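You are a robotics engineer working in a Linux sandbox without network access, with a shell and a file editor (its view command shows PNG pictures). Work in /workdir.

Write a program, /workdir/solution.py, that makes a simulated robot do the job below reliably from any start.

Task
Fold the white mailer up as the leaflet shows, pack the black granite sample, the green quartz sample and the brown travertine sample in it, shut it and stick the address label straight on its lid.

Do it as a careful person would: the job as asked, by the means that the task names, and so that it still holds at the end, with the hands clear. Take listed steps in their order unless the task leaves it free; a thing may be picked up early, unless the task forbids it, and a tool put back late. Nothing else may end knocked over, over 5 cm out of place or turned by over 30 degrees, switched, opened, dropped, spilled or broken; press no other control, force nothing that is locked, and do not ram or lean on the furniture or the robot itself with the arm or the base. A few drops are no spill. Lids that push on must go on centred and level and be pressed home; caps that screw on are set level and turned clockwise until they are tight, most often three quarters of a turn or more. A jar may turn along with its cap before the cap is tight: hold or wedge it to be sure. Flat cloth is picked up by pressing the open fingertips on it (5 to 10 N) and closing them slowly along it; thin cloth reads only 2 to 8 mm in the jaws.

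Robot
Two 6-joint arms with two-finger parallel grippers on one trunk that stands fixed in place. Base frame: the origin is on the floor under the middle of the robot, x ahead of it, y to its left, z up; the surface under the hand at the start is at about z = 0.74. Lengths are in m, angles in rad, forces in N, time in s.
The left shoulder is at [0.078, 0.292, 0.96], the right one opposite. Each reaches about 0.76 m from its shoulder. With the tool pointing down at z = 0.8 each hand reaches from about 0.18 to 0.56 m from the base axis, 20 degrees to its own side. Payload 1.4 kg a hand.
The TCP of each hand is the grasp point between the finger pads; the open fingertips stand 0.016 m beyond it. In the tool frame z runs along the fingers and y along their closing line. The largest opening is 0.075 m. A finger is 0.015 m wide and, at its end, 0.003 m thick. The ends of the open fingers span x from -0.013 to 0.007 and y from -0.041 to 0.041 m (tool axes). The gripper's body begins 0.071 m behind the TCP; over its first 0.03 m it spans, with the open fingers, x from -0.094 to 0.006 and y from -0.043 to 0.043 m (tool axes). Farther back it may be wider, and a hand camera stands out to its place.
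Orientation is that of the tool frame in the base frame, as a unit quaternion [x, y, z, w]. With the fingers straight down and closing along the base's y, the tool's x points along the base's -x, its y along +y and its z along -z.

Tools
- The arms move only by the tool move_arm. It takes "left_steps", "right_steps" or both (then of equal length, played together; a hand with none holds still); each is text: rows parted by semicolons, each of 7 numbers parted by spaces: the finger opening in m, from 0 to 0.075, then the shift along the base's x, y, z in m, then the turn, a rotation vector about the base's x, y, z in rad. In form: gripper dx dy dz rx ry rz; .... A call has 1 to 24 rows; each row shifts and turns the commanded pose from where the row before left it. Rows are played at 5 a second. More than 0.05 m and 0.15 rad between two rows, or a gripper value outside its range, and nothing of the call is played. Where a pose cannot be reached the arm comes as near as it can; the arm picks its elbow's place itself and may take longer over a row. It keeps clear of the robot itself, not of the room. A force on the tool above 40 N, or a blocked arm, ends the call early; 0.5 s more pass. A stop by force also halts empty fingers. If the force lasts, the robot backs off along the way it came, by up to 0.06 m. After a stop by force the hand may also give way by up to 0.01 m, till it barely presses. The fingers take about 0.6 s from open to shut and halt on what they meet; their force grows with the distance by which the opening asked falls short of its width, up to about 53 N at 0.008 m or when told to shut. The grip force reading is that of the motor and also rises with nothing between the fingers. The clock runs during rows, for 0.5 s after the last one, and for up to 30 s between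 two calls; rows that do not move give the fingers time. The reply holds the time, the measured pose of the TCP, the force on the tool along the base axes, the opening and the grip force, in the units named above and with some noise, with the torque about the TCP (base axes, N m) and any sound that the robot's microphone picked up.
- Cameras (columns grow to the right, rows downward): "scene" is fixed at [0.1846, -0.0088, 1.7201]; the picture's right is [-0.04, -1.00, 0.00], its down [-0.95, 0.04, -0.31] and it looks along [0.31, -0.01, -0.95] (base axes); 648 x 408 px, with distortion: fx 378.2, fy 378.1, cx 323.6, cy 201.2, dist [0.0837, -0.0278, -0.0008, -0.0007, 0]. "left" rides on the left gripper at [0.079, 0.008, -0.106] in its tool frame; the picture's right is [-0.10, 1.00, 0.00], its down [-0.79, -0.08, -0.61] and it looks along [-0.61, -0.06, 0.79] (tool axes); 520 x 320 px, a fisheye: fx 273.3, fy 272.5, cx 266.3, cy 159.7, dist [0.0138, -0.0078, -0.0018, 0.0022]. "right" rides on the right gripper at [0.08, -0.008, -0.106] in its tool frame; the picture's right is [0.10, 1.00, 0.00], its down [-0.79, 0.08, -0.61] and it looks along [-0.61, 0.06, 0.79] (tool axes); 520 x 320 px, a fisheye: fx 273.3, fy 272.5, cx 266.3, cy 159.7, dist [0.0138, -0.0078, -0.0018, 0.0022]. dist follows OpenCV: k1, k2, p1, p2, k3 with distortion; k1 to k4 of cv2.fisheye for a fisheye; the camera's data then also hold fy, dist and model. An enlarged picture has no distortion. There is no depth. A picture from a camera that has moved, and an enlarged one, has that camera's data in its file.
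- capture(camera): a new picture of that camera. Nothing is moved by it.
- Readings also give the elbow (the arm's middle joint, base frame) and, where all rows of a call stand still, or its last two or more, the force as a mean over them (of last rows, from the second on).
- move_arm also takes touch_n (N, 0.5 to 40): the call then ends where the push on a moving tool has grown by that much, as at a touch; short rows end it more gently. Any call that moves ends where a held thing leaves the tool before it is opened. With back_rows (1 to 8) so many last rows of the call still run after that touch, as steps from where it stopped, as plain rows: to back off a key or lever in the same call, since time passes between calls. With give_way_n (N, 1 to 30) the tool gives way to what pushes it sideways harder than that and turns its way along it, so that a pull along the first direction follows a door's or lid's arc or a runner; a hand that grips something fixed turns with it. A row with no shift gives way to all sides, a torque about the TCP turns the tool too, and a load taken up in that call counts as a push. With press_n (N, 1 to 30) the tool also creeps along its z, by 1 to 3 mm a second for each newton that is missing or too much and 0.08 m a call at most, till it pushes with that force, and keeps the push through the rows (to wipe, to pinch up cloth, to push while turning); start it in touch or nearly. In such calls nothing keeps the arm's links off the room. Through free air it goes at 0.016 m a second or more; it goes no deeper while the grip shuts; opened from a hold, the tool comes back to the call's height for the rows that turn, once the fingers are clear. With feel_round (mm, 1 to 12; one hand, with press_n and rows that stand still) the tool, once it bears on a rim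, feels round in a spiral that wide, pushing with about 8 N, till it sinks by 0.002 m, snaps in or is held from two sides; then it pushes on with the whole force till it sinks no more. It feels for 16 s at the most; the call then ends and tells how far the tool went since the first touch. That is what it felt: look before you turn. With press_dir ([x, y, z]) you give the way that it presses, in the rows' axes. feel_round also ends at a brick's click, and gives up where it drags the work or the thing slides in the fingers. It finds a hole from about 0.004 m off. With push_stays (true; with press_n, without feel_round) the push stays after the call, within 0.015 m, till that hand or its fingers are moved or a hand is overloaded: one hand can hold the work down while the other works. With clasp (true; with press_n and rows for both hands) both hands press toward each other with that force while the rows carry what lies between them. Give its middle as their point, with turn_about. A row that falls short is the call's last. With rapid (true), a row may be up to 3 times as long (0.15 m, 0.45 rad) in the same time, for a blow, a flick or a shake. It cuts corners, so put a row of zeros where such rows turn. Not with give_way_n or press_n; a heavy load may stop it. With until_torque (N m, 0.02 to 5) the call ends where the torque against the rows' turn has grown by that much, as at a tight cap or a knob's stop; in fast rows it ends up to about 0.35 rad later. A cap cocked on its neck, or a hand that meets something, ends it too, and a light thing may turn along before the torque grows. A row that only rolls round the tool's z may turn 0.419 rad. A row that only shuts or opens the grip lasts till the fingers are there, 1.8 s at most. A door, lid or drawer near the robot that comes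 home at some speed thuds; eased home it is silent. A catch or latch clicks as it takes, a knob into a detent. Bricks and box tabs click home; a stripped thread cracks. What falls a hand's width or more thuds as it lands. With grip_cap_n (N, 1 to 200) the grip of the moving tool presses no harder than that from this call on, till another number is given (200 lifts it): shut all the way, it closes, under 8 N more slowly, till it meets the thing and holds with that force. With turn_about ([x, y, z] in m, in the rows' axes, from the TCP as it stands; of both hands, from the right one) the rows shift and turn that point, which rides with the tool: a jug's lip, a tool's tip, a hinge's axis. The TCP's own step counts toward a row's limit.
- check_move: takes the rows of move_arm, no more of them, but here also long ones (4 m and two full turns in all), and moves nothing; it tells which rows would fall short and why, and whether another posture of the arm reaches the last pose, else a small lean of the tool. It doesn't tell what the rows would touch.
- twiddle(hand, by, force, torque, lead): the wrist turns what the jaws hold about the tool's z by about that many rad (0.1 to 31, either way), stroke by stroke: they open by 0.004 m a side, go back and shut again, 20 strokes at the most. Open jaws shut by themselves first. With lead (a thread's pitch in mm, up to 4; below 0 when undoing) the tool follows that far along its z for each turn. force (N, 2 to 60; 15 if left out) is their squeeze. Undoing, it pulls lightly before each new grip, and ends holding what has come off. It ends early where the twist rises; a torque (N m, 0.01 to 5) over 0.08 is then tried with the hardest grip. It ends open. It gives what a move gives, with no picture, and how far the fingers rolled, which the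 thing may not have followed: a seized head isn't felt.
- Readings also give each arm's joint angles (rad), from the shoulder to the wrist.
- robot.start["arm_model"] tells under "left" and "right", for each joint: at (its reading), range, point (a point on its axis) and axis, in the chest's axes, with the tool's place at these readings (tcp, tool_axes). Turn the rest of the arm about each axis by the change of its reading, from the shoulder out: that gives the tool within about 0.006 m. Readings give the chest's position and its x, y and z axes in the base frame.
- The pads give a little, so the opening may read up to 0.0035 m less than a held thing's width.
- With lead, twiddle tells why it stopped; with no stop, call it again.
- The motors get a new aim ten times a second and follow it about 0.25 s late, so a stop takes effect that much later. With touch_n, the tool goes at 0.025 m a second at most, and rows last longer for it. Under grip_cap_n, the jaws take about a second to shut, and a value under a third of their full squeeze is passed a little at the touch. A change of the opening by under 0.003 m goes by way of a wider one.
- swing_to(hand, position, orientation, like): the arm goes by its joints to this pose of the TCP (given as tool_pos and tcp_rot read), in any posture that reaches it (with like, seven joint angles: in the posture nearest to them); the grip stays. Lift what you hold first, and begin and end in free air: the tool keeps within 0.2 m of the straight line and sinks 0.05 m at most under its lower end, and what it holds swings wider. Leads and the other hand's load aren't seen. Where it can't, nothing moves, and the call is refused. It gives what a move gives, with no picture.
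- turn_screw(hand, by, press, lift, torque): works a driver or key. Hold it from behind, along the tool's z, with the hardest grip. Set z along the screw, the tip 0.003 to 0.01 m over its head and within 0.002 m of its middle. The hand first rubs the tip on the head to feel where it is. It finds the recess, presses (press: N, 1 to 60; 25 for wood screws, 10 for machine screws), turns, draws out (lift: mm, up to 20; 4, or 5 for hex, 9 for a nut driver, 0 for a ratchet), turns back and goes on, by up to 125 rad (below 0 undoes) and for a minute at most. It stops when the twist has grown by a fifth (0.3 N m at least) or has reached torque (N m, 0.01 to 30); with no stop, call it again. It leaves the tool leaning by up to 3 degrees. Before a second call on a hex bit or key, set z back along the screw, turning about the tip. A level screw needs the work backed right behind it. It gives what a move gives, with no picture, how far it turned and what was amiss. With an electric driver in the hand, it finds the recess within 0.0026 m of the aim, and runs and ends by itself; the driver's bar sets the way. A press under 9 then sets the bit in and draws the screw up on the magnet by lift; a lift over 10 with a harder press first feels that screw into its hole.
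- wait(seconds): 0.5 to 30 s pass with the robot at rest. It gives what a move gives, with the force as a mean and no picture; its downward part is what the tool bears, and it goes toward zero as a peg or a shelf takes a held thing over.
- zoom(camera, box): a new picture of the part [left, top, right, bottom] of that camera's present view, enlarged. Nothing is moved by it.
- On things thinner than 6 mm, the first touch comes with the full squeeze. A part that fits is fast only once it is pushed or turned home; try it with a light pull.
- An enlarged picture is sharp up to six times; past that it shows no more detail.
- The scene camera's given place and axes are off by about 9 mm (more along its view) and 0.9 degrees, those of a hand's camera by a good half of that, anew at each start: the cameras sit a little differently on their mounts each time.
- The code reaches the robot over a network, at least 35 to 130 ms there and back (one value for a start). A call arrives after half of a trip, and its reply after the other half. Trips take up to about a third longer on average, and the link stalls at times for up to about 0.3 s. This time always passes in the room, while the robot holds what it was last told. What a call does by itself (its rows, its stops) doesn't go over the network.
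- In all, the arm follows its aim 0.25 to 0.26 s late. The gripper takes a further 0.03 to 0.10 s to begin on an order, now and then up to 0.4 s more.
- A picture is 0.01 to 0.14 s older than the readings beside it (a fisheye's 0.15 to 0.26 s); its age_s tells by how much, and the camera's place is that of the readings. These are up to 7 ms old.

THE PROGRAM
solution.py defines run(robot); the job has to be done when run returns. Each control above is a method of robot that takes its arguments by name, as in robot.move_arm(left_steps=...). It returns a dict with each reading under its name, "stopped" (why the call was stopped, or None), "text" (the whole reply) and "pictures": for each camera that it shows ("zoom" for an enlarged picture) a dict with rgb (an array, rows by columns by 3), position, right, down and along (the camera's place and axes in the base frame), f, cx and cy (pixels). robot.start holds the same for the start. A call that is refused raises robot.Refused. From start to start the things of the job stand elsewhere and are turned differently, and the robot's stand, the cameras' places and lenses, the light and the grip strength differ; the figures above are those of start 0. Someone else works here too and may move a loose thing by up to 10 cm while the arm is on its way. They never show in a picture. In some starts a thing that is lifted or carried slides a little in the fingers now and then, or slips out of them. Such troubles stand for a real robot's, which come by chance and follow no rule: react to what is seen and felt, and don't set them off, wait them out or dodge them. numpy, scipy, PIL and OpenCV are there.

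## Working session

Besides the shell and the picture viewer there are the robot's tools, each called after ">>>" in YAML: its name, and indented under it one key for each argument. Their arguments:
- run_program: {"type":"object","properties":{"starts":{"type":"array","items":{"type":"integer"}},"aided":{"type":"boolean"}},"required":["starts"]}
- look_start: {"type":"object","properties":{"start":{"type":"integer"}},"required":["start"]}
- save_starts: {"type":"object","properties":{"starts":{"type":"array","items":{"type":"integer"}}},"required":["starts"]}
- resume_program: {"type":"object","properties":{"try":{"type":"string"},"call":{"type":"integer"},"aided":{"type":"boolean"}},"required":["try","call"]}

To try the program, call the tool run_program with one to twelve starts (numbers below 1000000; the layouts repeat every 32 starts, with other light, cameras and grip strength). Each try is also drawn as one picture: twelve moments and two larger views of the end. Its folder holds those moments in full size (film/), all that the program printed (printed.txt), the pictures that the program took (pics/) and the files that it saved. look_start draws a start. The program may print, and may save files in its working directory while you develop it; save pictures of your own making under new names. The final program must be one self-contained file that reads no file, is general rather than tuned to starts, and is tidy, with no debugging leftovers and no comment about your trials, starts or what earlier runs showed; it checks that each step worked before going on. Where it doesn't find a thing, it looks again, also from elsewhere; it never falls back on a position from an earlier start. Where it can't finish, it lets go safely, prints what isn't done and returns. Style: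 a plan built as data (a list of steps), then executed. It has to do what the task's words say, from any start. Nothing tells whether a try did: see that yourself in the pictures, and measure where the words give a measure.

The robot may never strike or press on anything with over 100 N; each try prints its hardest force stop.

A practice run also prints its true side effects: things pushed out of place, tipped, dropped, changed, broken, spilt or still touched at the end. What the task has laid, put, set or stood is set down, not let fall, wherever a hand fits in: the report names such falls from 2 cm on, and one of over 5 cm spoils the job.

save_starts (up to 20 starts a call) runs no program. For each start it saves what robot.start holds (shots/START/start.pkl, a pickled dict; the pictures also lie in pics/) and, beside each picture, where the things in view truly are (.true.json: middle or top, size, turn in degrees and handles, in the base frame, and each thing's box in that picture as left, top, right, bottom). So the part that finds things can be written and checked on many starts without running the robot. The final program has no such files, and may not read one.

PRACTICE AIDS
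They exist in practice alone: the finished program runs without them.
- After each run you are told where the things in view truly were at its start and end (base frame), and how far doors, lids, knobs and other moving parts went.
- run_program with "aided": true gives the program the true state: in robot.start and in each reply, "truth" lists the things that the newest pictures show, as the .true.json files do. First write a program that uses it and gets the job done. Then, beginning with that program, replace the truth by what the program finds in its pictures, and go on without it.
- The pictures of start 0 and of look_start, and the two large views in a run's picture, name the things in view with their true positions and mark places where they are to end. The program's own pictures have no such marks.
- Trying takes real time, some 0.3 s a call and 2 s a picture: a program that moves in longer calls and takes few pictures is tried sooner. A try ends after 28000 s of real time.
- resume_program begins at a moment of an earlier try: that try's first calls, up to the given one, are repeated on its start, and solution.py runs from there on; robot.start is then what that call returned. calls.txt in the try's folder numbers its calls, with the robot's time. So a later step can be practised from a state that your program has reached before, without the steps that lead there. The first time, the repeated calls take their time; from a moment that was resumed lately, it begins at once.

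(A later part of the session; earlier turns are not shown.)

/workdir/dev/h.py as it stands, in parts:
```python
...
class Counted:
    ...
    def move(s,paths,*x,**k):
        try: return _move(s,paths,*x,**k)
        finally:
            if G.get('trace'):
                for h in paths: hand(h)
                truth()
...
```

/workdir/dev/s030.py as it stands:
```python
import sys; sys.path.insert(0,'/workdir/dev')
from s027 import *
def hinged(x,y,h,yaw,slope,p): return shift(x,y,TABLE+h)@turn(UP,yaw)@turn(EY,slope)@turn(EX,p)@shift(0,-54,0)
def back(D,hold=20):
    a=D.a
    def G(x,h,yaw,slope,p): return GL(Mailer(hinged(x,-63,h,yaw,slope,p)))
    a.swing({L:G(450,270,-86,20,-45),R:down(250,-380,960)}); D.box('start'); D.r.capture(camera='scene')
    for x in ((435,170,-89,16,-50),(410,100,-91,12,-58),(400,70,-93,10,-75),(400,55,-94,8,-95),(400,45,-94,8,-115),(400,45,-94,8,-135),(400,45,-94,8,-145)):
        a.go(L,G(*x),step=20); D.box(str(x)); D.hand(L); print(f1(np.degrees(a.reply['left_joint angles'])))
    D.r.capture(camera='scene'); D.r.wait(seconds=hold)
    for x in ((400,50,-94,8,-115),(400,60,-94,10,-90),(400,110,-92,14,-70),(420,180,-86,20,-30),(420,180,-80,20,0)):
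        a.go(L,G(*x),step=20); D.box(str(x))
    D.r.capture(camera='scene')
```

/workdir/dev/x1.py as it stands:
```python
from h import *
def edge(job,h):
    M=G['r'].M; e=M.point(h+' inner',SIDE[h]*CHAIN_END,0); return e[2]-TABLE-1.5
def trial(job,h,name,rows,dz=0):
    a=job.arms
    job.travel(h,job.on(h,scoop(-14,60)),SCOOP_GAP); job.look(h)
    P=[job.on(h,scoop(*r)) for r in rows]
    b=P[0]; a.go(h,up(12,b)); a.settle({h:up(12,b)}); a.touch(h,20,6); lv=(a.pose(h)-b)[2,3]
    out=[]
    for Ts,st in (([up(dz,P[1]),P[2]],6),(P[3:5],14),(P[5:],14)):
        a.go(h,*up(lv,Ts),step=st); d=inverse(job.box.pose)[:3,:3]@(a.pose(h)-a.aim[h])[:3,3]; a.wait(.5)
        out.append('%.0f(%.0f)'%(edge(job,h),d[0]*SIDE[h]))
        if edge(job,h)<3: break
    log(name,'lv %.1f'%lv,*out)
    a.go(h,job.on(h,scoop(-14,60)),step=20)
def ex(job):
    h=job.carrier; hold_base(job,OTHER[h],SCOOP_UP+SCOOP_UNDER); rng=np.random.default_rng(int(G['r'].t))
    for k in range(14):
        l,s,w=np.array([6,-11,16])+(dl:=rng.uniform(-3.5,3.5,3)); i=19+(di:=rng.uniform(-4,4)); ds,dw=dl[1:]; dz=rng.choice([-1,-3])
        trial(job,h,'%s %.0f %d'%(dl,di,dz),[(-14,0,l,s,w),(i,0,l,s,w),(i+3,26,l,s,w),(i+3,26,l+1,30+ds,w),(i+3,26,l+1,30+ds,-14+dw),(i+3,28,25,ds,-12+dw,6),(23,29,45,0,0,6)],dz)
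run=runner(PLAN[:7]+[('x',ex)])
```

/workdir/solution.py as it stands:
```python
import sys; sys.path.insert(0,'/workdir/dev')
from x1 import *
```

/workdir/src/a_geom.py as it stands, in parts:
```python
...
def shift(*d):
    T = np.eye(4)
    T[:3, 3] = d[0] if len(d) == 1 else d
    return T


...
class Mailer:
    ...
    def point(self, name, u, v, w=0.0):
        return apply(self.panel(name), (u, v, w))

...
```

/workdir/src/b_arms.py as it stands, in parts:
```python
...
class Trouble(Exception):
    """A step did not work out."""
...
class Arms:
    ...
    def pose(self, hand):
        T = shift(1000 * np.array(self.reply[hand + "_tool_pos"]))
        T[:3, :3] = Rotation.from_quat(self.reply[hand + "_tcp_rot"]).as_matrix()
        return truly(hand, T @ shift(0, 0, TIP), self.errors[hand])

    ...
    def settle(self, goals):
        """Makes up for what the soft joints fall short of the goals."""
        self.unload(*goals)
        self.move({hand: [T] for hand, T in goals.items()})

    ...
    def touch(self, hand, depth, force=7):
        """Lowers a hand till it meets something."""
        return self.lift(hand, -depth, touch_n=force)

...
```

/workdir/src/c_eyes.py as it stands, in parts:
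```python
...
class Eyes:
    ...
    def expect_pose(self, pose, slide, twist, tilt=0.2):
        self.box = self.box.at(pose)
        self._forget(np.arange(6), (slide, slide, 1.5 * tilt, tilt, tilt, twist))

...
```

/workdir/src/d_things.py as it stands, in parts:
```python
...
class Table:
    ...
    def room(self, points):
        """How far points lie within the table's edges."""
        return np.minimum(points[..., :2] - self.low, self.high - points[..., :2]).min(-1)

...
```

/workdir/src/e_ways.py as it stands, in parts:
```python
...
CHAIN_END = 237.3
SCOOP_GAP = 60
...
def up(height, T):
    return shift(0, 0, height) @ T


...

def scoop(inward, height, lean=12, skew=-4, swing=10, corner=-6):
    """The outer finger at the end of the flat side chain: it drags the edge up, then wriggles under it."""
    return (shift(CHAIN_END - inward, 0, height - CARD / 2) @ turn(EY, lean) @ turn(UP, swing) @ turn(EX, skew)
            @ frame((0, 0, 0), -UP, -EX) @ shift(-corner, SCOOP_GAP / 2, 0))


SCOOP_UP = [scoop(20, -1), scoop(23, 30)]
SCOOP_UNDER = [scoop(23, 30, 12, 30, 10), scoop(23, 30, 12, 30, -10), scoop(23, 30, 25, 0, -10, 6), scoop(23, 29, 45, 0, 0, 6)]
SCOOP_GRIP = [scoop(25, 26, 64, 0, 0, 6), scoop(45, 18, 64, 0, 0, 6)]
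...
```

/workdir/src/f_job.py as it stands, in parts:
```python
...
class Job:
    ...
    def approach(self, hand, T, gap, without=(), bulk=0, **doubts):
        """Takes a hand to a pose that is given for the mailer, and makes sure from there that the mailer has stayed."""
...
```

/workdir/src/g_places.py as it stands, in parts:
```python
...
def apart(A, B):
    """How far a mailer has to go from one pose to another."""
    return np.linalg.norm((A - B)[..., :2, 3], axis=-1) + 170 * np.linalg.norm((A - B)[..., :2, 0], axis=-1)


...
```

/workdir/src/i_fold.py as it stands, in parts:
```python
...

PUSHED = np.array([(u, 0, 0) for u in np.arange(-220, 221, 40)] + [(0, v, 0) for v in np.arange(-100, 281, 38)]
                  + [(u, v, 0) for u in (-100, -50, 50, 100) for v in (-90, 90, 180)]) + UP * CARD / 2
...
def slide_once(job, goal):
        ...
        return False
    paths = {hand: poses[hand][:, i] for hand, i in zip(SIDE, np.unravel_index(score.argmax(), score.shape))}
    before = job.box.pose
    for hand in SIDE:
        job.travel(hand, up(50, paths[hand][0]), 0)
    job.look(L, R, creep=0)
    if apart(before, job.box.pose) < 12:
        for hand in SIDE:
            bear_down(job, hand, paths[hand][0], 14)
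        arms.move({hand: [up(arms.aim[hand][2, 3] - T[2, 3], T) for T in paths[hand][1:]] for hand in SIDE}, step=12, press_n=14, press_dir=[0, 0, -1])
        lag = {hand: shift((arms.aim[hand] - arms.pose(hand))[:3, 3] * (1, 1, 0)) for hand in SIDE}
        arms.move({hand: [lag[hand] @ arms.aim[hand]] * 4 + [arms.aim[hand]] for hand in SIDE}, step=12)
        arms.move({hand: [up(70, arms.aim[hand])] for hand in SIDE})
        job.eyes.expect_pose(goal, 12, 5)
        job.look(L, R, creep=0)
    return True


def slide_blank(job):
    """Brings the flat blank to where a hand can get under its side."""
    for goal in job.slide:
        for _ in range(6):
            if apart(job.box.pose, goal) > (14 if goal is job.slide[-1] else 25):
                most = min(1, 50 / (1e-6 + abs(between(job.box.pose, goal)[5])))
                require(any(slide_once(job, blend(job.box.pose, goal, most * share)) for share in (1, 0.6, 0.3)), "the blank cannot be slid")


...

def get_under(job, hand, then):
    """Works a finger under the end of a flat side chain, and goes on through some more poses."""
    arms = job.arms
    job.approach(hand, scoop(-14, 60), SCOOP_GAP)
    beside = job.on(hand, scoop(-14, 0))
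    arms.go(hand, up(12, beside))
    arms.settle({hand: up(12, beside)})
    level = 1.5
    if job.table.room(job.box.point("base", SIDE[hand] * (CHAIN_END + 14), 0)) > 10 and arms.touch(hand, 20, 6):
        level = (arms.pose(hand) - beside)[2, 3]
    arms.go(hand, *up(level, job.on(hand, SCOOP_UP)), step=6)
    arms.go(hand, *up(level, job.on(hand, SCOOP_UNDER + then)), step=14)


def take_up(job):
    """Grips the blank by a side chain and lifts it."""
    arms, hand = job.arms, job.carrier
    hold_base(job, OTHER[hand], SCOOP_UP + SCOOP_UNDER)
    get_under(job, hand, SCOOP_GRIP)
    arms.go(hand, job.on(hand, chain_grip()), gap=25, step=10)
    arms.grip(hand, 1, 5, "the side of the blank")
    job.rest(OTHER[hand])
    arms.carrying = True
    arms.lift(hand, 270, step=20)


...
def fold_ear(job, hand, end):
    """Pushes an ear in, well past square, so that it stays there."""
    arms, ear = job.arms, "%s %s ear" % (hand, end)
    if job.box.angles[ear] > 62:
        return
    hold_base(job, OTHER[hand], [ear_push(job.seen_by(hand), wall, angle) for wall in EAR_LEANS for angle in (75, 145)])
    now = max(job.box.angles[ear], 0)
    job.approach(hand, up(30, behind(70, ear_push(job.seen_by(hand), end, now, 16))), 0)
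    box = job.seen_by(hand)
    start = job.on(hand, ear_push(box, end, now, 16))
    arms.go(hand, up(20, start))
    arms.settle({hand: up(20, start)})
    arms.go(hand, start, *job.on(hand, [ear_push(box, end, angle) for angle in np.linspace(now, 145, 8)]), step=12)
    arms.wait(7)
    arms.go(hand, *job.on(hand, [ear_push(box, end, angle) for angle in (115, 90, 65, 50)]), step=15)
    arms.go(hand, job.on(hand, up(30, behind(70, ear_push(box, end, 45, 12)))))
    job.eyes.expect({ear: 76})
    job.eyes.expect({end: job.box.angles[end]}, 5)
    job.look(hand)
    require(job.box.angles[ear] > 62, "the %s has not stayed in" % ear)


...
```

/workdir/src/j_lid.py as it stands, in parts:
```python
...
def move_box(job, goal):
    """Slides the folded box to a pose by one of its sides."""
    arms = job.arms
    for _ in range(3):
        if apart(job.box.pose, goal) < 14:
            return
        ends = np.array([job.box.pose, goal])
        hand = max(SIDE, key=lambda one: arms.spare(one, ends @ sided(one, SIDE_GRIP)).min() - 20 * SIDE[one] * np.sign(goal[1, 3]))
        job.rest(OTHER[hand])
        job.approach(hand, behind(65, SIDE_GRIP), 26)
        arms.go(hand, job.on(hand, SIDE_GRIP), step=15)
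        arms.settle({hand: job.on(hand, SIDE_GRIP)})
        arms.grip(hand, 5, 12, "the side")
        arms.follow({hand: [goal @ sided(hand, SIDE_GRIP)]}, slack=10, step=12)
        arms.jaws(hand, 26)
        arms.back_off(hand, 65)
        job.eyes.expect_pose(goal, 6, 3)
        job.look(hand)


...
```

```bash
cd /workdir
python3 - <<'E'
p='src/e_ways.py'; s=open(p).read()
s=s.replace("lean=12, skew=-4, swing=10, corner=-6","lean=6, skew=-11, swing=16, corner=-6")
s=s.replace('''SCOOP_UP = [scoop(20, -1), scoop(23, 30)]
SCOOP_UNDER = [scoop(23, 30, 12, 30, 10), scoop(23, 30, 12, 30, -10), scoop(23, 30, 25, 0, -10, 6), scoop(23, 29, 45, 0, 0, 6)]''',
'''SCOOP_UP = [scoop(19, -2), scoop(22, 26)]
SCOOP_UNDER = [scoop(22, 26, 7, 30, 16), scoop(22, 26, 7, 30, -14), scoop(22, 28, 25, 0, -12, 6), scoop(23, 29, 45, 0, 0, 6)]''')
open(p,'w').write(s)
p='src/i_fold.py'; s=open(p).read()
a=s.index("        lag = {hand: shift("); b=s.index("        job.eyes.expect_pose(goal, 12, 5)")
s=s[:a]+'''        for _ in range(3):
            lags = {hand: (paths[hand][-1] - arms.pose(hand))[:3, 3] * (1, 1, 0) for hand in SIDE}
            if np.abs(list(lags.values())).max() > 3:
                arms.move({hand: [shift(1.2 * lags[hand]) @ arms.aim[hand]] * 2 for hand in SIDE}, step=12, press_n=14, press_dir=[0, 0, -1])
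        eased = {hand: shift((arms.pose(hand) - arms.aim[hand])[:3, 3] * (1, 1, 0)) @ arms.aim[hand] for hand in SIDE}
        arms.move({hand: [eased[hand], up(70, eased[hand])] for hand in SIDE})
'''+s[b:]
s=s.replace("(14 if goal is job.slide[-1] else 25)","(18 if goal is job.slide[-1] else 30)").replace("        for _ in range(6):\n            if apart(job.box.pose, goal) >","        for _ in range(5):\n            if apart(job.box.pose, goal) >")
a=s.index("def get_under"); b=s.index("def take_up")
s=s[:a]+'''def get_under(job, hand, then):
    """Works a finger under the end of a flat side chain, and goes on through some more poses."""
    arms = job.arms
    for _ in range(4):
        job.approach(hand, scoop(-14, 60), SCOOP_GAP)
        beside = job.on(hand, scoop(-14, 0))
        arms.go(hand, up(12, beside))
        arms.settle({hand: up(12, beside)})
        level = 0
        if job.table.room(job.box.point("base", SIDE[hand] * (CHAIN_END + 14), 0)) > 10 and arms.touch(hand, 20, 6):
            level = (arms.pose(hand) - beside)[2, 3]
        arms.go(hand, *up(level, job.on(hand, SCOOP_UP)), step=6)
        arms.go(hand, *up(level, job.on(hand, SCOOP_UNDER[:2])), step=14)
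        if SIDE[hand] * job.box.pose[:3, 0] @ (arms.pose(hand) - arms.aim[hand])[:3, 3] > 4:
            return arms.go(hand, *up(level, job.on(hand, SCOOP_UNDER[2:] + then)), step=14)
    raise Trouble("the %s hand does not get under the card" % hand)


'''+s[b:]
open(p,'w').write(s)
E
printf "import sys; sys.path.insert(0,'/workdir/dev')\nfrom h import *\nrun=runner(PLAN,traced=range(6,24))\n" > solution.py
cat > lg.sh <<'E'
#!/bin/bash
# lg.sh [run number] [start] [tail lines]; V=1 also shows traced moves
N=${1:-$(ls /workdir/runs | tail -1 | cut -c1-3)}
for R in /workdir/runs/${N}_start${2:-*}; do echo "#### ${R##*/}"; if [ -n "$V" ]; then cat $R/log.txt; else grep -v '^\[[0-9 s]*\]   ' $R/log.txt | grep -v '\] ck '; fi | tail -n ${3:-400} | cut -c1-${W:-200}; done; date
E
```

```text
(no output)
```

>>> run_program:
  starts: [12,14,9]
  aided: true

```text
start 12: the program ran to its end; ended at 313 s after 189 calls; force stops 0; side effects: sample box is still touched; picture: runs/091_start12/film.png
truly, at the start (base frame, m): white mailer middle [0.388, -0.075, 0.741], turned -77.0 degrees; black granite sample middle [0.343, 0.238, 0.748], turned 100.0 degrees; white mailer inside top [0.392, -0.074, 0.743], turned -77.0 degrees; green quartz sample middle [0.49, 0.26, 0.748], turned -29.0 degrees; brown travertine sample middle [0.6, 0.201, 0.748], turned 55.0 degrees; address label middle [0.621, -0.328, 0.8], turned -96.0 degrees; white mailer front wall middle [0.299, -0.095, 0.741], turned to -0.0 degrees (shut 90.0, open 0.0); white mailer left inner wall middle [0.342, 0.122, 0.741], turned to 0.0 degrees (shut 90.0, open 0.0); white mailer left wall top middle [0.351, 0.083, 0.741], turned to 0.0 degrees (shut 90.0, open 0.0);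 white mailer right front ear middle [0.323, -0.197, 0.741], turned to -0.0 degrees (shut 90.0, open 0.0); white mailer left front ear middle [0.277, 0.006, 0.741], turned to -0.0 degrees (shut 90.0, open 0.0); white mailer left outer wall middle [0.361, 0.043, 0.741], turned to -0.0 degrees (shut 90.0, open 0.0); white mailer right outer wall middle [0.415, -0.193, 0.741], turned to -0.0 degrees (shut 90.0, open 0.0); white mailer left back ear middle [0.452, 0.047, 0.741], turned to 0.0 degrees (shut 90.0, open 0.0); white mailer back wall middle [0.477, -0.054, 0.741], turned to -0.0 degrees (shut 90.0, open 0.0); white mailer right wall top middle [0.424, -0.233, 0.741], turned to 0.0 degrees (shut 90.0, open 0.0)
truly, at the end (base frame, m): white mailer middle [0.381, -0.055, 0.741], turned -96.0 degrees; black granite sample middle [0.343, 0.238, 0.748], turned 100.0 degrees; white mailer inside top [0.385, -0.056, 0.743], turned -96.0 degrees; green quartz sample middle [0.49, 0.26, 0.748], turned -29.0 degrees; brown travertine sample middle [0.604, 0.204, 0.748], turned 51.0 degrees; address label middle [0.621, -0.328, 0.8], turned -96.0 degrees; white mailer right outer wall middle [0.369, -0.176, 0.742], turned to 0.1 degrees (shut 90.0, open 0.0); white mailer front wall middle [0.317, -0.049, 0.777], turned to 73.2 degrees (shut 90.0, open 0.0); white mailer right front ear middle [0.307, -0.152, 0.776], turned to 0.1 degrees (shut 90.0, open 0.0); white mailer back wall middle [0.47, -0.064, 0.754], turned to 18.8 degrees (shut 90.0, open 0.0); white mailer right back ear middle [0.458, -0.168, 0.753], turned to 0.3 degrees (shut 90.0, open 0.0); white mailer left wall top middle [0.397, 0.106, 0.742], turned to 0.6 degrees (shut 90.0, open 0.0); white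 mailer left inner wall middle [0.401, 0.146, 0.743], turned to 0.6 degrees (shut 90.0, open 0.0); white mailer right wall top middle [0.365, -0.216, 0.742], turned to 0.8 degrees (shut 90.0, open 0.0); white mailer left outer wall middle [0.393, 0.065, 0.742], turned to 0.1 degrees (shut 90.0, open 0.0); white mailer left front ear middle [0.348, 0.032, 0.783], turned to 81.3 degrees (shut 90.0, open 0.0)
truly, parts that move: white mailer front wall turns from 90 (shut) to 0 (open) degrees: -0 at the start, -0 to 132.7 on the way, 73.2 at the end; white mailer left inner wall turns from 90 (shut) to 0 (open) degrees: 0 at the start, -11.3 to 10.4 on the way, 0.6 at the end; white mailer left wall top turns from 90 (shut) to 0 (open) degrees: 0 at the start, -10.8 to 10.5 on the way, 0.6 at the end; white mailer right front ear turns from 90 (shut) to 0 (open) degrees: -0 at the start, -0 to 0.1 on the way, 0.1 at the end; white mailer left front ear turns from 90 (shut) to 0 (open) degrees: -0 at the start, -0.8 to 138.3 on the way, 81.3 at the end; white mailer left outer wall turns from 90 (shut) to 0 (open) degrees: -0 at the start, -5.4 to 8.5 on the way, 0.1 at the end; white mailer right outer wall turns from 90 (shut) to 0 (open) degrees: -0 at the start, -0 to 0.7 on the way, 0.1 at the end; white mailer left back ear turns from 90 (shut) to 0 (open) degrees: 0 at the start, -6.9 to 0.2 on the way, -0.9 at the end

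start 14: the program ran to its end; ended at 278 s after 161 calls; force stops 0; side effects: sample box is still touched; picture: runs/091_start14/film.png
truly, at the start (base frame, m): white mailer middle [0.465, -0.046, 0.741], turned -112.0 degrees; black granite sample middle [0.375, 0.166, 0.748], turned 99.0 degrees; white mailer inside top [0.469, -0.047, 0.743], turned -112.0 degrees; green quartz sample middle [0.505, 0.262, 0.748], turned -99.0 degrees; brown travertine sample middle [0.616, 0.197, 0.748], turned -110.0 degrees; address label middle [0.617, -0.303, 0.8], turned -103.0 degrees; white mailer right wall top middle [0.403, -0.196, 0.741], turned to 0.0 degrees (shut 90.0, open 0.0); white mailer right outer wall middle [0.419, -0.158, 0.741], turned to -0.0 degrees (shut 90.0, open 0.0); white mailer right front ear middle [0.342, -0.108, 0.741], turned to -0.0 degrees (shut 90.0, open 0.0); white mailer right inner wall middle [0.388, -0.233, 0.741], turned to 0.0 degrees (shut 90.0, open 0.0); white mailer right back ear middle [0.509, -0.176, 0.741], turned to 0.0 degrees (shut 90.0, open 0.0); white mailer front wall middle [0.381, -0.011, 0.741], turned to -0.0 degrees (shut 90.0, open 0.0); white mailer back wall middle [0.55, -0.081, 0.741], turned to -0.0 degrees (shut 90.0, open 0.0); white mailer right lid wing middle [0.594, -0.207, 0.741], turned to 0.0 degrees (shut 90.0, open 0.0); white mailer left front ear middle [0.421, 0.085, 0.741], turned to -0.0 degrees (shut 90.0, open 0.0); white mailer lid middle [0.633, -0.115, 0.741], turned to -0.0 degrees (shut 90.0, open 0.0)
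truly, at the end (base frame, m): white mailer middle [0.407, -0.061, 0.741], turned -94.0 degrees; black granite sample middle [0.373, 0.245, 0.748], turned 82.0 degrees; white mailer inside top [0.411, -0.061, 0.743], turned -94.0 degrees; green quartz sample middle [0.505, 0.262, 0.748], turned -99.0 degrees; brown travertine sample middle [0.616, 0.197, 0.748], turned -110.0 degrees; address label middle [0.617, -0.303, 0.8], turned -103.0 degrees; white mailer right outer wall middle [0.398, -0.181, 0.741], turned to 0.0 degrees (shut 90.0, open 0.0); white mailer front wall middle [0.342, -0.056, 0.777], turned to 73.2 degrees (shut 90.0, open 0.0); white mailer right front ear middle [0.334, -0.16, 0.776], turned to -1.3 degrees (shut 90.0, open 0.0); white mailer back wall middle [0.496, -0.067, 0.755], turned to 21.0 degrees (shut 90.0, open 0.0); white mailer right back ear middle [0.487, -0.171, 0.754], turned to -0.7 degrees (shut 90.0, open 0.0); white mailer left wall top middle [0.418, 0.101, 0.742], turned to 0.8 degrees (shut 90.0, open 0.0); white mailer left inner wall middle [0.421, 0.141, 0.743], turned to 0.8 degrees (shut 90.0, open 0.0); white mailer right wall top middle [0.395, -0.222, 0.742], turned to 0.6 degrees (shut 90.0, open 0.0); white mailer left outer wall middle [0.415, 0.06, 0.742], turned to 0.1 degrees (shut 90.0, open 0.0); white mailer left front ear middle [0.371, 0.025, 0.783], turned to 82.0 degrees (shut 90.0, open 0.0)
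truly, parts that move: white mailer right wall top turns from 90 (shut) to 0 (open) degrees: 0 at the start, -11 to 10.7 on the way, 0.6 at the end; white mailer right outer wall turns from 90 (shut) to 0 (open) degrees: -0 at the start, -5.8 to 9.7 on the way, 0 at the end; white mailer right front ear turns from 90 (shut) to 0 (open) degrees: -0 at the start, -3.3 to -0 on the way, -1.3 at the end; white mailer right inner wall turns from 90 (shut) to 0 (open) degrees: 0 at the start, -11.6 to 10.7 on the way, 0.7 at the end; white mailer right back ear turns from 90 (shut) to 0 (open) degrees: 0 at the start, -1.3 to 0.2 on the way, -0.7 at the end; white mailer front wall turns from 90 (shut) to 0 (open) degrees: -0 at the start, -0.5 to 133.2 on the way, 73.2 at the end; white mailer back wall turns from 90 (shut) to 0 (open) degrees: -0 at the start, -0.7 to 126.8 on the way, 21 at the end; white mailer right lid wing turns from 90 (shut) to 0 (open) degrees: 0 at the start, 0 to 0 on the way, 0 at the end

start 9: the program ran to its end; ended at 106 s after 79 calls; force stops 1, the hardest at 46 N; side effects: sample box right side is still touched; sample box left inner is still touched; picture: runs/091_start9/film.png
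truly, at the start (base frame, m): white mailer middle [0.41, 0.033, 0.741], turned -120.0 degrees; black granite sample middle [0.316, 0.275, 0.748], turned 27.0 degrees; white mailer inside top [0.414, 0.031, 0.743], turned -120.0 degrees; green quartz sample middle [0.37, 0.367, 0.748], turned 173.0 degrees; brown travertine sample middle [0.517, 0.366, 0.748], turned 66.0 degrees; address label middle [0.597, -0.224, 0.8], turned -107.0 degrees; white mailer left front ear middle [0.383, 0.168, 0.741], turned to -0.0 degrees (shut 90.0, open 0.0); white mailer front wall middle [0.331, 0.078, 0.741], turned to -0.0 degrees (shut 90.0, open 0.0); white mailer left wall top middle [0.49, 0.173, 0.741], turned to 0.0 degrees (shut 90.0, open 0.0); white mailer left outer wall middle [0.47, 0.138, 0.741], turned to -0.0 degrees (shut 90.0, open 0.0); white mailer right inner wall middle [0.31, -0.143, 0.741], turned to 0.0 degrees (shut 90.0, open 0.0); white mailer left inner wall middle [0.51, 0.208, 0.741], turned to 0.0 degrees (shut 90.0, open 0.0); white mailer right wall top middle [0.33, -0.108, 0.741], turned to 0.0 degrees (shut 90.0, open 0.0); white mailer right front ear middle [0.28, -0.013, 0.741], turned to -0.0 degrees (shut 90.0, open 0.0); white mailer right back ear middle [0.437, -0.102, 0.741], turned to 0.0 degrees (shut 90.0, open 0.0); white mailer right outer wall middle [0.35, -0.073, 0.741], turned to -0.0 degrees (shut 90.0, open 0.0)
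truly, at the end (base frame, m): white mailer middle [0.418, 0.035, 0.742], turned -108.0 degrees; black granite sample middle [0.316, 0.275, 0.748], turned 27.0 degrees; white mailer inside top [0.422, 0.034, 0.743], turned -108.0 degrees; green quartz sample middle [0.37, 0.367, 0.748], turned 173.0 degrees; brown travertine sample middle [0.517, 0.366, 0.748], turned 66.0 degrees; address label middle [0.597, -0.224, 0.8], turned -107.0 degrees; white mailer right outer wall middle [0.382, -0.08, 0.742], turned to -0.0 degrees (shut 90.0, open 0.0); white mailer left inner wall middle [0.48, 0.228, 0.741], turned to 0.2 degrees (shut 90.0, open 0.0); white mailer right wall top middle [0.369, -0.119, 0.742], turned to 0.5 degrees (shut 90.0, open 0.0); white mailer left wall top middle [0.468, 0.19, 0.741], turned to -0.2 degrees (shut 90.0, open 0.0); white mailer right back ear middle [0.473, -0.091, 0.742], turned to 0.1 degrees (shut 90.0, open 0.0); white mailer right inner wall middle [0.357, -0.157, 0.742], turned to -0.1 degrees (shut 90.0, open 0.0); white mailer right front ear middle [0.301, -0.036, 0.742], turned to 0.1 degrees (shut 90.0, open 0.0); white mailer left outer wall middle [0.455, 0.151, 0.742], turned to -0.0 degrees (shut 90.0, open 0.0); white mailer left front ear middle [0.364, 0.162, 0.742], turned to -0.0 degrees (shut 90.0, open 0.0); white mailer back wall middle [0.506, 0.008, 0.742], turned to -0.0 degrees (shut 90.0, open 0.0)
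truly, parts that move: white mailer left front ear turns from 90 (shut) to 0 (open) degrees: -0 at the start, -0 to -0 on the way, -0 at the end; white mailer front wall turns from 90 (shut) to 0 (open) degrees: -0 at the start, -0 to -0 on the way, 0 at the end; white mailer left wall top turns from 90 (shut) to 0 (open) degrees: 0 at the start, -0.2 to 0 on the way, -0.2 at the end; white mailer left outer wall turns from 90 (shut) to 0 (open) degrees: -0 at the start, -0.1 to -0 on the way, -0 at the end; white mailer right inner wall turns from 90 (shut) to 0 (open) degrees: 0 at the start, -0.1 to 0 on the way, -0.1 at the end; white mailer left inner wall turns from 90 (shut) to 0 (open) degrees: 0 at the start, 0 to 0.2 on the way, 0.2 at the end; white mailer right wall top turns from 90 (shut) to 0 (open) degrees: 0 at the start, 0 to 0.5 on the way, 0.5 at the end; white mailer right front ear turns from 90 (shut) to 0 (open) degrees: -0 at the start, -0 to 0.1 on the way, 0.1 at the end
```

```bash
cd /workdir && ./lg.sh "" "" 16
```

```text
#### 091_start12
[83 110s] look lr 0.90  (402 -79 -75)  | err (-1 -2 -0)  0.4s
[88 113s] look lr 0.91  (402 -79 -75)  | err (-1 -2 -0)  0.4s
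[103 130s] look lr 0.93  (409 -83 -76)  | err (-0 -3 -0)  0.4s
[104 132s] == 7 fold the front and the back wall up
[107 133s] look r 0.93  (409 -83 -76)  | err (-0 -3 -0)  0.2s
[115 142s] look l 0.89  (413 -77 -76)  | err (-2 -3 -0)  0.2s
[154 252s] look l 0.89  (382 -57 -96) front=77 back=61 flap=2 | err (-2 -2 -0)  1.8s
[155 255s] == 8 fold the left front ear in
[158 258s] look r 0.63  (382 -57 -96) front=77 back=61 flap=2 | err (-2 -1 -0)  0.2s
[166 269s] look l 0.81  (382 -56 -96) front=77 back=61 flap=2 | err (-2 -3 -0)  0.2s
[175 287s] look l 0.76  (382 -56 -96) front=73 back=60 flap=2 LFE=81 | err (-2 -2 -0)  1.7s
[176 290s] == 9 fold the left back ear in
[179 292s] look l 0.80  (382 -55 -96) front=73 back=60 flap=2 LFE=81 | err (-1 -2 -0)  0.2s
[188 311s] look l 0.76  (381 -55 -96) front=73 back=19 flap=2 LFE=81 | err (-1 -3 -0)  1.7s
[188 311s] TROUBLE Trouble('the left back ear has not stayed in') ['fold_ear:201', 'require:11']

#### 091_start14
[61 76s] stone black scene True (370 164) err(-5 -2 0)
[63 80s] stone black left True (361 165) err(-14 -1 -3)
[76 97s] == 6 slide the blank into reach
[77 98s] == 7 fold the front and the back wall up
[80 101s] look l 0.95  (465 -46 -112)  | err (-9 -1 -1)  0.2s
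[88 110s] look r 0.89  (475 -58 -113)  | err (-10 -0 -1)  0.2s
[126 219s] look r 0.94  (407 -62 -94) front=78 back=61 flap=2 | err (-10 1 -1)  1.9s
[127 222s] == 8 fold the left front ear in
[130 225s] look r 0.85  (407 -62 -94) front=78 back=61 flap=2 | err (-10 1 -1)  0.2s
[138 235s] look l 0.87  (407 -61 -94) front=78 back=61 flap=2 | err (-10 -0 -1)  0.2s
[147 253s] look l 0.86  (407 -61 -94) front=73 back=60 flap=2 LFE=82 | err (-10 1 -1)  1.6s
[148 255s] == 9 fold the left back ear in
[151 258s] look l 0.90  (407 -60 -94) front=73 back=60 flap=2 LFE=82 | err (-10 1 -1)  0.2s
[160 276s] look l 0.86  (407 -61 -94) front=73 back=21 flap=2 LFE=82 | err (-11 2 -1)  1.7s
[160 276s] TROUBLE Trouble('the left back ear has not stayed in') ['fold_ear:201', 'require:11']

#### 091_start9
[33 44s] look r 0.88  (410 33 -120)  | err (-2 -0 -0)  0.2s
[36 47s] look r 0.90  (410 33 -120)  | err (-3 0 -0)  0.2s
[39 51s] look r 0.85  (410 33 -120)  | err (-3 -0 -0)  0.2s
[42 54s] look r 0.92  (410 33 -120)  | err (-3 -0 -0)  0.2s
[45 59s] look r 0.89  (410 33 -120)  | err (-3 -1 -0)  0.2s
[48 62s] look r 0.93  (410 33 -120)  | err (-3 -1 -0)  0.2s
[51 65s] look r 0.88  (410 33 -120)  | err (-2 -1 -0)  0.2s
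[53 72s] == 3 find the things again
[54 72s] look  0.88  (410 33 -120)  | err (-3 -1 -0)  0.1s
[58 75s] == 4 choose where to work
[58 75s] table (265 -300) (976 420) leaflet 728 carrier right stones (71 72 18)
[59 78s] == 5 move samples out of the way
[60 80s] == 6 slide the blank into reach
[65 86s] look lr 0.91  (410 33 -120)  | err (-2 -0 -0)  0.4s
[78 106s] TROUBLE Trouble('stopped in row 4 (left hand): the force on the tool passed its limit at 46 N (the readings are from after the stop); the commanded pose is now the measured one') ['slide_bla

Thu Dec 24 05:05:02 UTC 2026
```

```bash
cd /workdir && sed -n 1,30p dev/s032.py; V=1 ./lg.sh 091 12 22 | cut -c1-140;  V=1 ./lg.sh 091 9 22 | cut -c1-140 | grep -v ' T '
```

```text
import sys; sys.path.insert(0,'/workdir/dev')
from s030 import *
def tool(h,at,out,fwd,spin):
    z=-unit([np.tan(np.radians(out)),np.tan(np.radians(fwd)),1]); T=frame(at,z,np.cross(z,heading(spin-90)))
    if h==L: T=np.diag([-1,1,1,1.])@T@np.diag([1,-1,1,1.])
    return T
def setdown(D,B):
    a=D.a; G=GL(Mailer(B,{'left outer':8,'left top':9,'left inner':9}))
    a.swing({L:shift(0,0,150)@G}); a.go(L,shift(0,0,10)@G,step=15); a.settle({L:G}); D.box('down'); a.jaws(L,30); a.go(L,a.aim[L]@shift(0,0,-55),step=15); a.go(L,shift(0,0,100)@a.aim[L]); D.box('let go')
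def hold(D,h,M,u=35,v=0,out=35,fwd=0,spin=70):
    a=D.a; H=M.pose@tool(h,(u,v,1.5),out,fwd,spin); U=shift(0,0,110)@H
    a.swing({h:U},{h:0}); a.go(h,shift(0,0,20)@H); a.settle({h:shift(0,0,20)@H}); a.go(h,shift(0,0,-30)@a.aim[h],touch_n=7); a.press(h,18); D.hand(h,'hold')
EAR={'front':((32,-12,-60),(25,0,-60),(22,18,-60)),'back':((45,0,-20),(38,-12,-40),(30,-25,-60))}
def ear(D,h,end,peak=140,wait=8):
    a=D.a; M=D.M(); n='%s %s ear'%(h,end); j=-1 if end=='front' else 1; w0=M.angles[end]
    def P(ang,w=-5,r=120):
        wall=np.interp(ang,(0,20,60,100),(w0,w0+12,w0+12,w0))
        m=Mailer(np.eye(4),M.angles).bent({n:ang,end:wall}); p0,p1=(m.point(n,SIDE[h]*r,j*x,w)*[SIDE[h],1,1] for x in (57,100))
        tip=p0+(p1-p0)*max((12-p0[2])/(p1[2]-p0[2]),0.2)
        return M.pose@tool(h,tip,*[np.interp(ang,(0,75,150),c) for c in zip(*EAR[end])])
    S=P(0,-16); U=shift(0,0,30)@S@shift(0,0,-70); a.swing({h:U},{h:0}); a.go(h,shift(0,0,10)@S); a.settle({h:S}); D.hand(h,'at ear'); off=shift((a.aim[h]-S)[:3,3])
    for angs in ((0,20),(40,),(60,80),(100,120),(peak,)):
        a.go(h,*[off@P(x) for x in angs],step=12); D.box(n+str(angs)); D.hand(h)
    D.r.wait(seconds=wait)
    a.go(h,*[off@P(x) for x in (115,90,65,50)],step=15); a.go(h,shift(0,0,30)@off@P(45,-12)@shift(0,0,-70)); D.box('rest')
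#### 091_start12
[176 290s] == 9 fold the left back ear in
[177 292s]     L (477 102 837) d (-1 0 1 -0 -0 -0) F (-7 0 0) g0.0
[177 292s]   T  (382 -55 742) (-96 0 0) front=73 back=60 flap=2? LFE=81?
[179 292s] look l 0.80  (382 -55 -96) front=73 back=60 flap=2 LFE=81 | err (-1 -2 -0)  0.2s
[180 294s]     L (480 102 834) d (-0 -0 -0 -0 0 0) F (-5 -0 0) g0.0
[180 294s]   T  (382 -55 742) (-96 0 0) front=73 back=60 flap=2? LFE=81?
[181 295s]     L (483 58 776) d (9 5 1 0 -2 0) F (1 8 4) g0.0
[181 295s]   T  (382 -55 742) (-96 0 0) front=73 back=52 flap=2? LBE=-7 LFE=81?
[182 296s]     L (481 57 772) d (6 4 -3 1 -2 1) F (6 9 4) g0.0
[182 296s]   T  (382 -55 742) (-96 0 0) front=73 back=47 flap=2? LBE=-6 LFE=81?
[183 300s]     L (414 -17 763) d (-9 -6 -2 -2 1 -0) F (1 0 -2) g0.0
[183 300s]   T  (381 -56 742) (-96 0 0) front=73 back=19 flap=2? LFE=81
[185 310s]     L (417 43 759) d (-8 -5 -2 -1 1 0) F (-2 0 1) g0.0
[185 310s]   T  (381 -56 742) (-96 0 0) front=73 back=19 flap=2? LFE=81
[186 311s]     L (422 96 838) d (-9 -4 -3 -1 2 -0) F (0 1 -1) g0.0
[186 311s]   T  (381 -55 742) (-96 0 0) front=73 back=19 flap=2? LFE=81
[188 311s] look l 0.76  (381 -55 -96) front=73 back=19 flap=2 LFE=81 | err (-1 -3 -0)  1.7s
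[188 311s] TROUBLE Trouble('the left back ear has not stayed in') ['fold_ear:201', 'require:11']
[188 311s]     L (422 96 838) d (-9 -4 -3 -1 2 -0) F (0 1 -1) g0.0
[188 311s]     R (374 -91 743) d (-0 1 0 1 0 0) F (-1 -6 19) g0.0
[188 311s]   T  (381 -55 742) (-96 0 0) front=73 back=19 flap=2? LFE=81

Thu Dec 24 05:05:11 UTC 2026
#### 091_start9
[73 98s]     R (357 -53 741) d (-1 1 -2 0 1 0) F (-4 -6 18) g0.0
[74 100s]     L (501 235 740) d (45 -10 -1 -2 -10 -0) F (5 -2 9) g0.0
[74 100s]     R (366 -57 741) d (-23 10 -1 3 6 1) F (-8 -1 15) g0.0
[75 102s]     L (459 250 738) d (58 -7 -3 -1 -13 -1) F (5 -1 14) g0.0
[75 102s]     R (395 -66 741) d (-22 14 -0 4 5 1) F (-7 0 12) g0.0
[76 103s]     L (458 248 738) d (61 -4 -3 -1 -14 -1) F (6 1 15) g0.0
[76 103s]     R (395 -66 741) d (-15 16 -1 5 4 1) F (-4 0 16) g0.0
[77 104s]     L (458 247 738) d (64 -1 -4 0 -14 -1) F (6 2 15) g0.0
[77 104s]     R (395 -66 741) d (-8 18 -0 5 2 1) F (-3 1 13) g0.0
[78 106s]     L (466 245 742) d (0 0 0 -0 -0 -0) F (-2 4 16) g0.0
[78 106s]     R (392 -62 743) d (0 0 0 -0 -0 -0) F (-1 -1 4) g0.0
[78 106s] TROUBLE Trouble('stopped in row 4 (left hand): the force on the tool passed its limit at 46 N (the readings are from after the sto
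[78 106s]     L (466 245 742) d (0 0 0 -0 -0 -0) F (-2 4 16) g0.0
[78 106s]     R (392 -62 743) d (0 0 0 -0 -0 -0) F (-1 -1 4) g0.0

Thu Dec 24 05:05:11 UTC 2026
```

```bash
cd /workdir && python3 - <<'E'
p='src/i_fold.py'; s=open(p).read()
s=s.replace("paths[hand][0], 14)","paths[hand][0], DRAG)").replace("step=12, press_n=14,","step=12, press_n=DRAG,")
s=s.replace("PUSHED = np","DRAG = 5\nPUSHED = np")
s=s.replace("[eased[hand], up(70, eased[hand])]","[up(6, eased[hand]), up(70, eased[hand])]")
s=s.replace('''    arms.go(hand, up(20, start))
    arms.settle({hand: up(20, start)})
    arms.go(hand, start, *job''','''    arms.go(hand, up(8, start))
    arms.settle({hand: start})
    arms.go(hand, *job''')
open(p,'w').write(s)
E
grep "ck " runs/091_start14/log.txt runs/091_start9/log.txt | tail -12
```

```text
runs/091_start14/log.txt:[77 98s] ck 7
runs/091_start14/log.txt:[77 98s] == 7 fold the front and the back wall up
runs/091_start14/log.txt:[127 222s] ck 8
runs/091_start14/log.txt:[148 255s] ck 9
runs/091_start14/log.txt:[148 255s] == 9 fold the left back ear in
runs/091_start14/log.txt:[160 276s] TROUBLE Trouble('the left back ear has not stayed in') ['fold_ear:201', 'require:11']
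runs/091_start9/log.txt:[7 6s] ck 1
runs/091_start9/log.txt:[30 41s] ck 2
runs/091_start9/log.txt:[53 72s] ck 3
runs/091_start9/log.txt:[58 75s] ck 4
runs/091_start9/log.txt:[59 78s] ck 5
runs/091_start9/log.txt:[60 80s] ck 6
```

>>> resume_program:
  try: "091_start14"
  call: 148
  aided: true

```text
start 14: the program ran to its end; ended at 340 s after 49 calls; force stops 0; side effects: sample box is still touched; picture: runs/092_start14/film.png
truly, at the start (base frame, m): white mailer middle [0.465, -0.046, 0.741], turned -112.0 degrees; black granite sample middle [0.375, 0.166, 0.748], turned 99.0 degrees; white mailer inside top [0.469, -0.047, 0.743], turned -112.0 degrees; green quartz sample middle [0.505, 0.262, 0.748], turned -99.0 degrees; brown travertine sample middle [0.616, 0.197, 0.748], turned -110.0 degrees; address label middle [0.617, -0.303, 0.8], turned -103.0 degrees; white mailer right wall top middle [0.403, -0.196, 0.741], turned to 0.0 degrees (shut 90.0, open 0.0); white mailer right outer wall middle [0.419, -0.158, 0.741], turned to -0.0 degrees (shut 90.0, open 0.0); white mailer right front ear middle [0.342, -0.108, 0.741], turned to -0.0 degrees (shut 90.0, open 0.0); white mailer right inner wall middle [0.388, -0.233, 0.741], turned to 0.0 degrees (shut 90.0, open 0.0); white mailer right back ear middle [0.509, -0.176, 0.741], turned to 0.0 degrees (shut 90.0, open 0.0); white mailer front wall middle [0.381, -0.011, 0.741], turned to -0.0 degrees (shut 90.0, open 0.0); white mailer back wall middle [0.55, -0.081, 0.741], turned to -0.0 degrees (shut 90.0, open 0.0); white mailer right lid wing middle [0.594, -0.207, 0.741], turned to 0.0 degrees (shut 90.0, open 0.0); white mailer left front ear middle [0.421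, 0.085, 0.741], turned to -0.0 degrees (shut 90.0, open 0.0); white mailer lid middle [0.633, -0.115, 0.741], turned to -0.0 degrees (shut 90.0, open 0.0)
truly, at the end (base frame, m): white mailer middle [0.407, -0.06, 0.741], turned -94.0 degrees; black granite sample middle [0.373, 0.245, 0.748], turned 82.0 degrees; white mailer inside top [0.411, -0.06, 0.743], turned -94.0 degrees; green quartz sample middle [0.505, 0.262, 0.748], turned -99.0 degrees; brown travertine sample middle [0.616, 0.197, 0.748], turned -110.0 degrees; address label middle [0.617, -0.303, 0.8], turned -103.0 degrees; white mailer front wall middle [0.342, -0.056, 0.777], turned to 72.5 degrees (shut 90.0, open 0.0); white mailer left front ear middle [0.371, 0.026, 0.783], turned to 81.8 degrees (shut 90.0, open 0.0); white mailer back wall middle [0.489, -0.065, 0.767], turned to 42.1 degrees (shut 90.0, open 0.0); white mailer left back ear middle [0.477, 0.02, 0.783], turned to 80.3 degrees (shut 90.0, open 0.0); white mailer left outer wall middle [0.415, 0.061, 0.742], turned to 0.5 degrees (shut 90.0, open 0.0); white mailer right wall top middle [0.397, -0.221, 0.742], turned to 0.4 degrees (shut 90.0, open 0.0); white mailer right inner wall middle [0.395, -0.262, 0.742], turned to 0.6 degrees (shut 90.0, open 0.0); white mailer right front ear middle [0.36, -0.141, 0.783], turned to 81.6 degrees (shut 90.0, open 0.0); white mailer right outer wall middle [0.4, -0.181, 0.741], turned to 0.0 degrees (shut 90.0, open 0.0); white mailer right back ear middle [0.482, -0.169, 0.765], turned to -1.2 degrees (shut 90.0, open 0.0)
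truly, parts that move: white mailer right wall top turns from 90 (shut) to 0 (open) degrees: 0 at the start, -11 to 10.7 on the way, 0.4 at the end; white mailer right outer wall turns from 90 (shut) to 0 (open) degrees: -0 at the start, -5.8 to 9.7 on the way, 0 at the end; white mailer right front ear turns from 90 (shut) to 0 (open) degrees: -0 at the start, -3.3 to 138.9 on the way, 81.6 at the end; white mailer right inner wall turns from 90 (shut) to 0 (open) degrees: 0 at the start, -11.6 to 10.7 on the way, 0.6 at the end; white mailer right back ear turns from 90 (shut) to 0 (open) degrees: 0 at the start, -6.7 to 0.2 on the way, -1.2 at the end; white mailer front wall turns from 90 (shut) to 0 (open) degrees: -0 at the start, -0.5 to 133.2 on the way, 72.5 at the end; white mailer back wall turns from 90 (shut) to 0 (open) degrees: -0 at the start, -0.7 to 126.8 on the way, 42.1 at the end; white mailer right lid wing turns from 90 (shut) to 0 (open) degrees: 0 at the start, -1.5 to 0 on the way, -1.4 at the end
```

>>> resume_program:
  try: "091_start9"
  call: 60
  aided: true

```text
start 9: the program ran to its end; ended at 292 s after 120 calls; force stops 1, the hardest at 40 N; side effects: sample box is still touched; picture: runs/093_start9/film.png
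truly, at the start (base frame, m): white mailer middle [0.41, 0.033, 0.741], turned -120.0 degrees; black granite sample middle [0.316, 0.275, 0.748], turned 27.0 degrees; white mailer inside top [0.414, 0.031, 0.743], turned -120.0 degrees; green quartz sample middle [0.37, 0.367, 0.748], turned 173.0 degrees; brown travertine sample middle [0.517, 0.366, 0.748], turned 66.0 degrees; address label middle [0.597, -0.224, 0.8], turned -107.0 degrees; white mailer left front ear middle [0.383, 0.168, 0.741], turned to -0.0 degrees (shut 90.0, open 0.0); white mailer front wall middle [0.331, 0.078, 0.741], turned to -0.0 degrees (shut 90.0, open 0.0); white mailer left wall top middle [0.49, 0.173, 0.741], turned to 0.0 degrees (shut 90.0, open 0.0); white mailer left outer wall middle [0.47, 0.138, 0.741], turned to -0.0 degrees (shut 90.0, open 0.0); white mailer right inner wall middle [0.31, -0.143, 0.741], turned to 0.0 degrees (shut 90.0, open 0.0); white mailer left inner wall middle [0.51, 0.208, 0.741], turned to 0.0 degrees (shut 90.0, open 0.0); white mailer right wall top middle [0.33, -0.108, 0.741], turned to 0.0 degrees (shut 90.0, open 0.0); white mailer right front ear middle [0.28, -0.013, 0.741], turned to -0.0 degrees (shut 90.0, open 0.0); white mailer right back ear middle [0.437, -0.102, 0.741], turned to 0.0 degrees (shut 90.0, open 0.0); white mailer right outer wall middle [0.35, -0.073, 0.741], turned to -0.0 degrees (shut 90.0, open 0.0)
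truly, at the end (base frame, m): white mailer middle [0.371, -0.03, 0.741], turned -91.0 degrees; black granite sample middle [0.316, 0.275, 0.748], turned 27.0 degrees; white mailer inside top [0.375, -0.03, 0.743], turned -91.0 degrees; green quartz sample middle [0.37, 0.367, 0.748], turned 173.0 degrees; brown travertine sample middle [0.517, 0.366, 0.748], turned 66.0 degrees; address label middle [0.597, -0.224, 0.8], turned -107.0 degrees; white mailer left back ear middle [0.444, 0.072, 0.773], turned to 0.8 degrees (shut 90.0, open 0.0); white mailer right outer wall middle [0.368, -0.151, 0.742], turned to 0.1 degrees (shut 90.0, open 0.0); white mailer front wall middle [0.306, -0.028, 0.777], turned to 72.9 degrees (shut 90.0, open 0.0); white mailer right front ear middle [0.303, -0.132, 0.776], turned to -0.3 degrees (shut 90.0, open 0.0); white mailer left lid wing middle [0.487, 0.067, 0.853], turned to 1.3 degrees (shut 90.0, open 0.0); white mailer back wall middle [0.443, -0.032, 0.775], turned to 61.3 degrees (shut 90.0, open 0.0); white mailer left wall top middle [0.375, 0.132, 0.742], turned to 0.8 degrees (shut 90.0, open 0.0); white mailer left outer wall middle [0.374, 0.091, 0.742], turned to 0.0 degrees (shut 90.0, open 0.0); white mailer right back ear middle [0.44, -0.136, 0.773], turned to -1.4 degrees (shut 90.0, open 0.0); white mailer left inner wall middle [0.376, 0.172, 0.743], turned to 0.9 degrees (shut 90.0, open 0.0)
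truly, parts that move: white mailer left front ear turns from 90 (shut) to 0 (open) degrees: -0 at the start, -0 to 140.3 on the way, 82.6 at the end; white mailer front wall turns from 90 (shut) to 0 (open) degrees: -0 at the start, -0.2 to 133.1 on the way, 72.9 at the end; white mailer left wall top turns from 90 (shut) to 0 (open) degrees: 0 at the start, -0.1 to 1.3 on the way, 0.8 at the end; white mailer left outer wall turns from 90 (shut) to 0 (open) degrees: -0 at the start, -0 to 0.7 on the way, 0 at the end; white mailer right inner wall turns from 90 (shut) to 0 (open) degrees: 0 at the start, -11.7 to 10.6 on the way, 0.7 at the end; white mailer left inner wall turns from 90 (shut) to 0 (open) degrees: 0 at the start, 0 to 1.3 on the way, 0.9 at the end; white mailer right wall top turns from 90 (shut) to 0 (open) degrees: 0 at the start, -11.1 to 10.5 on the way, 0.5 at the end; white mailer right front ear turns from 90 (shut) to 0 (open) degrees: -0 at the start, -0.4 to -0 on the way, -0.3 at the end
```

```bash
cd /workdir && ./lg.sh 092 "" 30; ./lg.sh 093 "" 50 | grep -v "look . "
```

```text
#### 092_start14
resume (np.float64(0.0006999999999999923), '/workdir/runs/091_start14/ck_09.pkl')
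[148 255s] == 9 fold the left back ear in
[151 258s] look l 0.90  (407 -60 -94) front=73 back=60 flap=2 LFE=82 | err (-10 1 -1)  0.3s
[160 276s] look l 0.86  (407 -60 -94) front=73 back=65 flap=2 LBE=80 LFE=82 | err (-10 1 -1)  1.8s
[161 279s] == 10 fold the right front ear in
[166 288s] look l 0.86  (407 -60 -94) front=73 back=65 flap=2 LBE=80 LFE=82 | err (-10 0 -1)  0.3s
[174 297s] look r 0.83  (407 -60 -94) front=73 back=65 flap=2 LBE=80 LFE=82 | err (-11 1 -1)  0.2s
[183 314s] look r 0.79  (407 -61 -94) front=72 back=61 flap=2 LBE=80 LFE=82 RFE=82 | err (-10 1 -1)  1.9s
[184 318s] == 11 fold the right back ear in
[187 320s] look r 0.89  (407 -61 -94) front=72 back=61 flap=2 LBE=80 LFE=82 RFE=82 | err (-10 1 -1)  0.3s
[196 338s] look r 0.85  (407 -60 -94) front=72 back=42 flap=2 LBE=80 LFE=82 RFE=82 | err (-10 1 -1) LI:-4? 2.0s
[196 338s] TROUBLE Trouble('the right back ear has not stayed in') ['fold_ear:202', 'require:11']

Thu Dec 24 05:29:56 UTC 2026
#### 093_start9
resume (np.float64(0.0008999999999999564), '/workdir/runs/091_start9/ck_06.pkl')
[60 80s] == 6 slide the blank into reach
[65 86s] look lr 0.90  (410 33 -120)  | err (-2 -0 -0)  0.5s
[80 104s] look lr 0.92  (414 33 -107)  | err (-3 0 -0)  0.5s
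[85 107s] look lr 0.93  (414 33 -107)  | err (-3 0 -0)  0.4s
[100 124s] look lr 0.92  (413 33 -105)  | err (-2 -0 -0)  0.4s
[101 126s] == 7 fold the front and the back wall up
[153 252s] == 8 fold the left front ear in
[174 286s] == 9 fold the left back ear in
[179 292s] TROUBLE Trouble('stopped in row 3 (left hand): the force on the tool passed its limit at 40 N (the readings are from after the stop); the commanded pose is now the measured one') ['fold_ear

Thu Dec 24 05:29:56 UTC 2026
```

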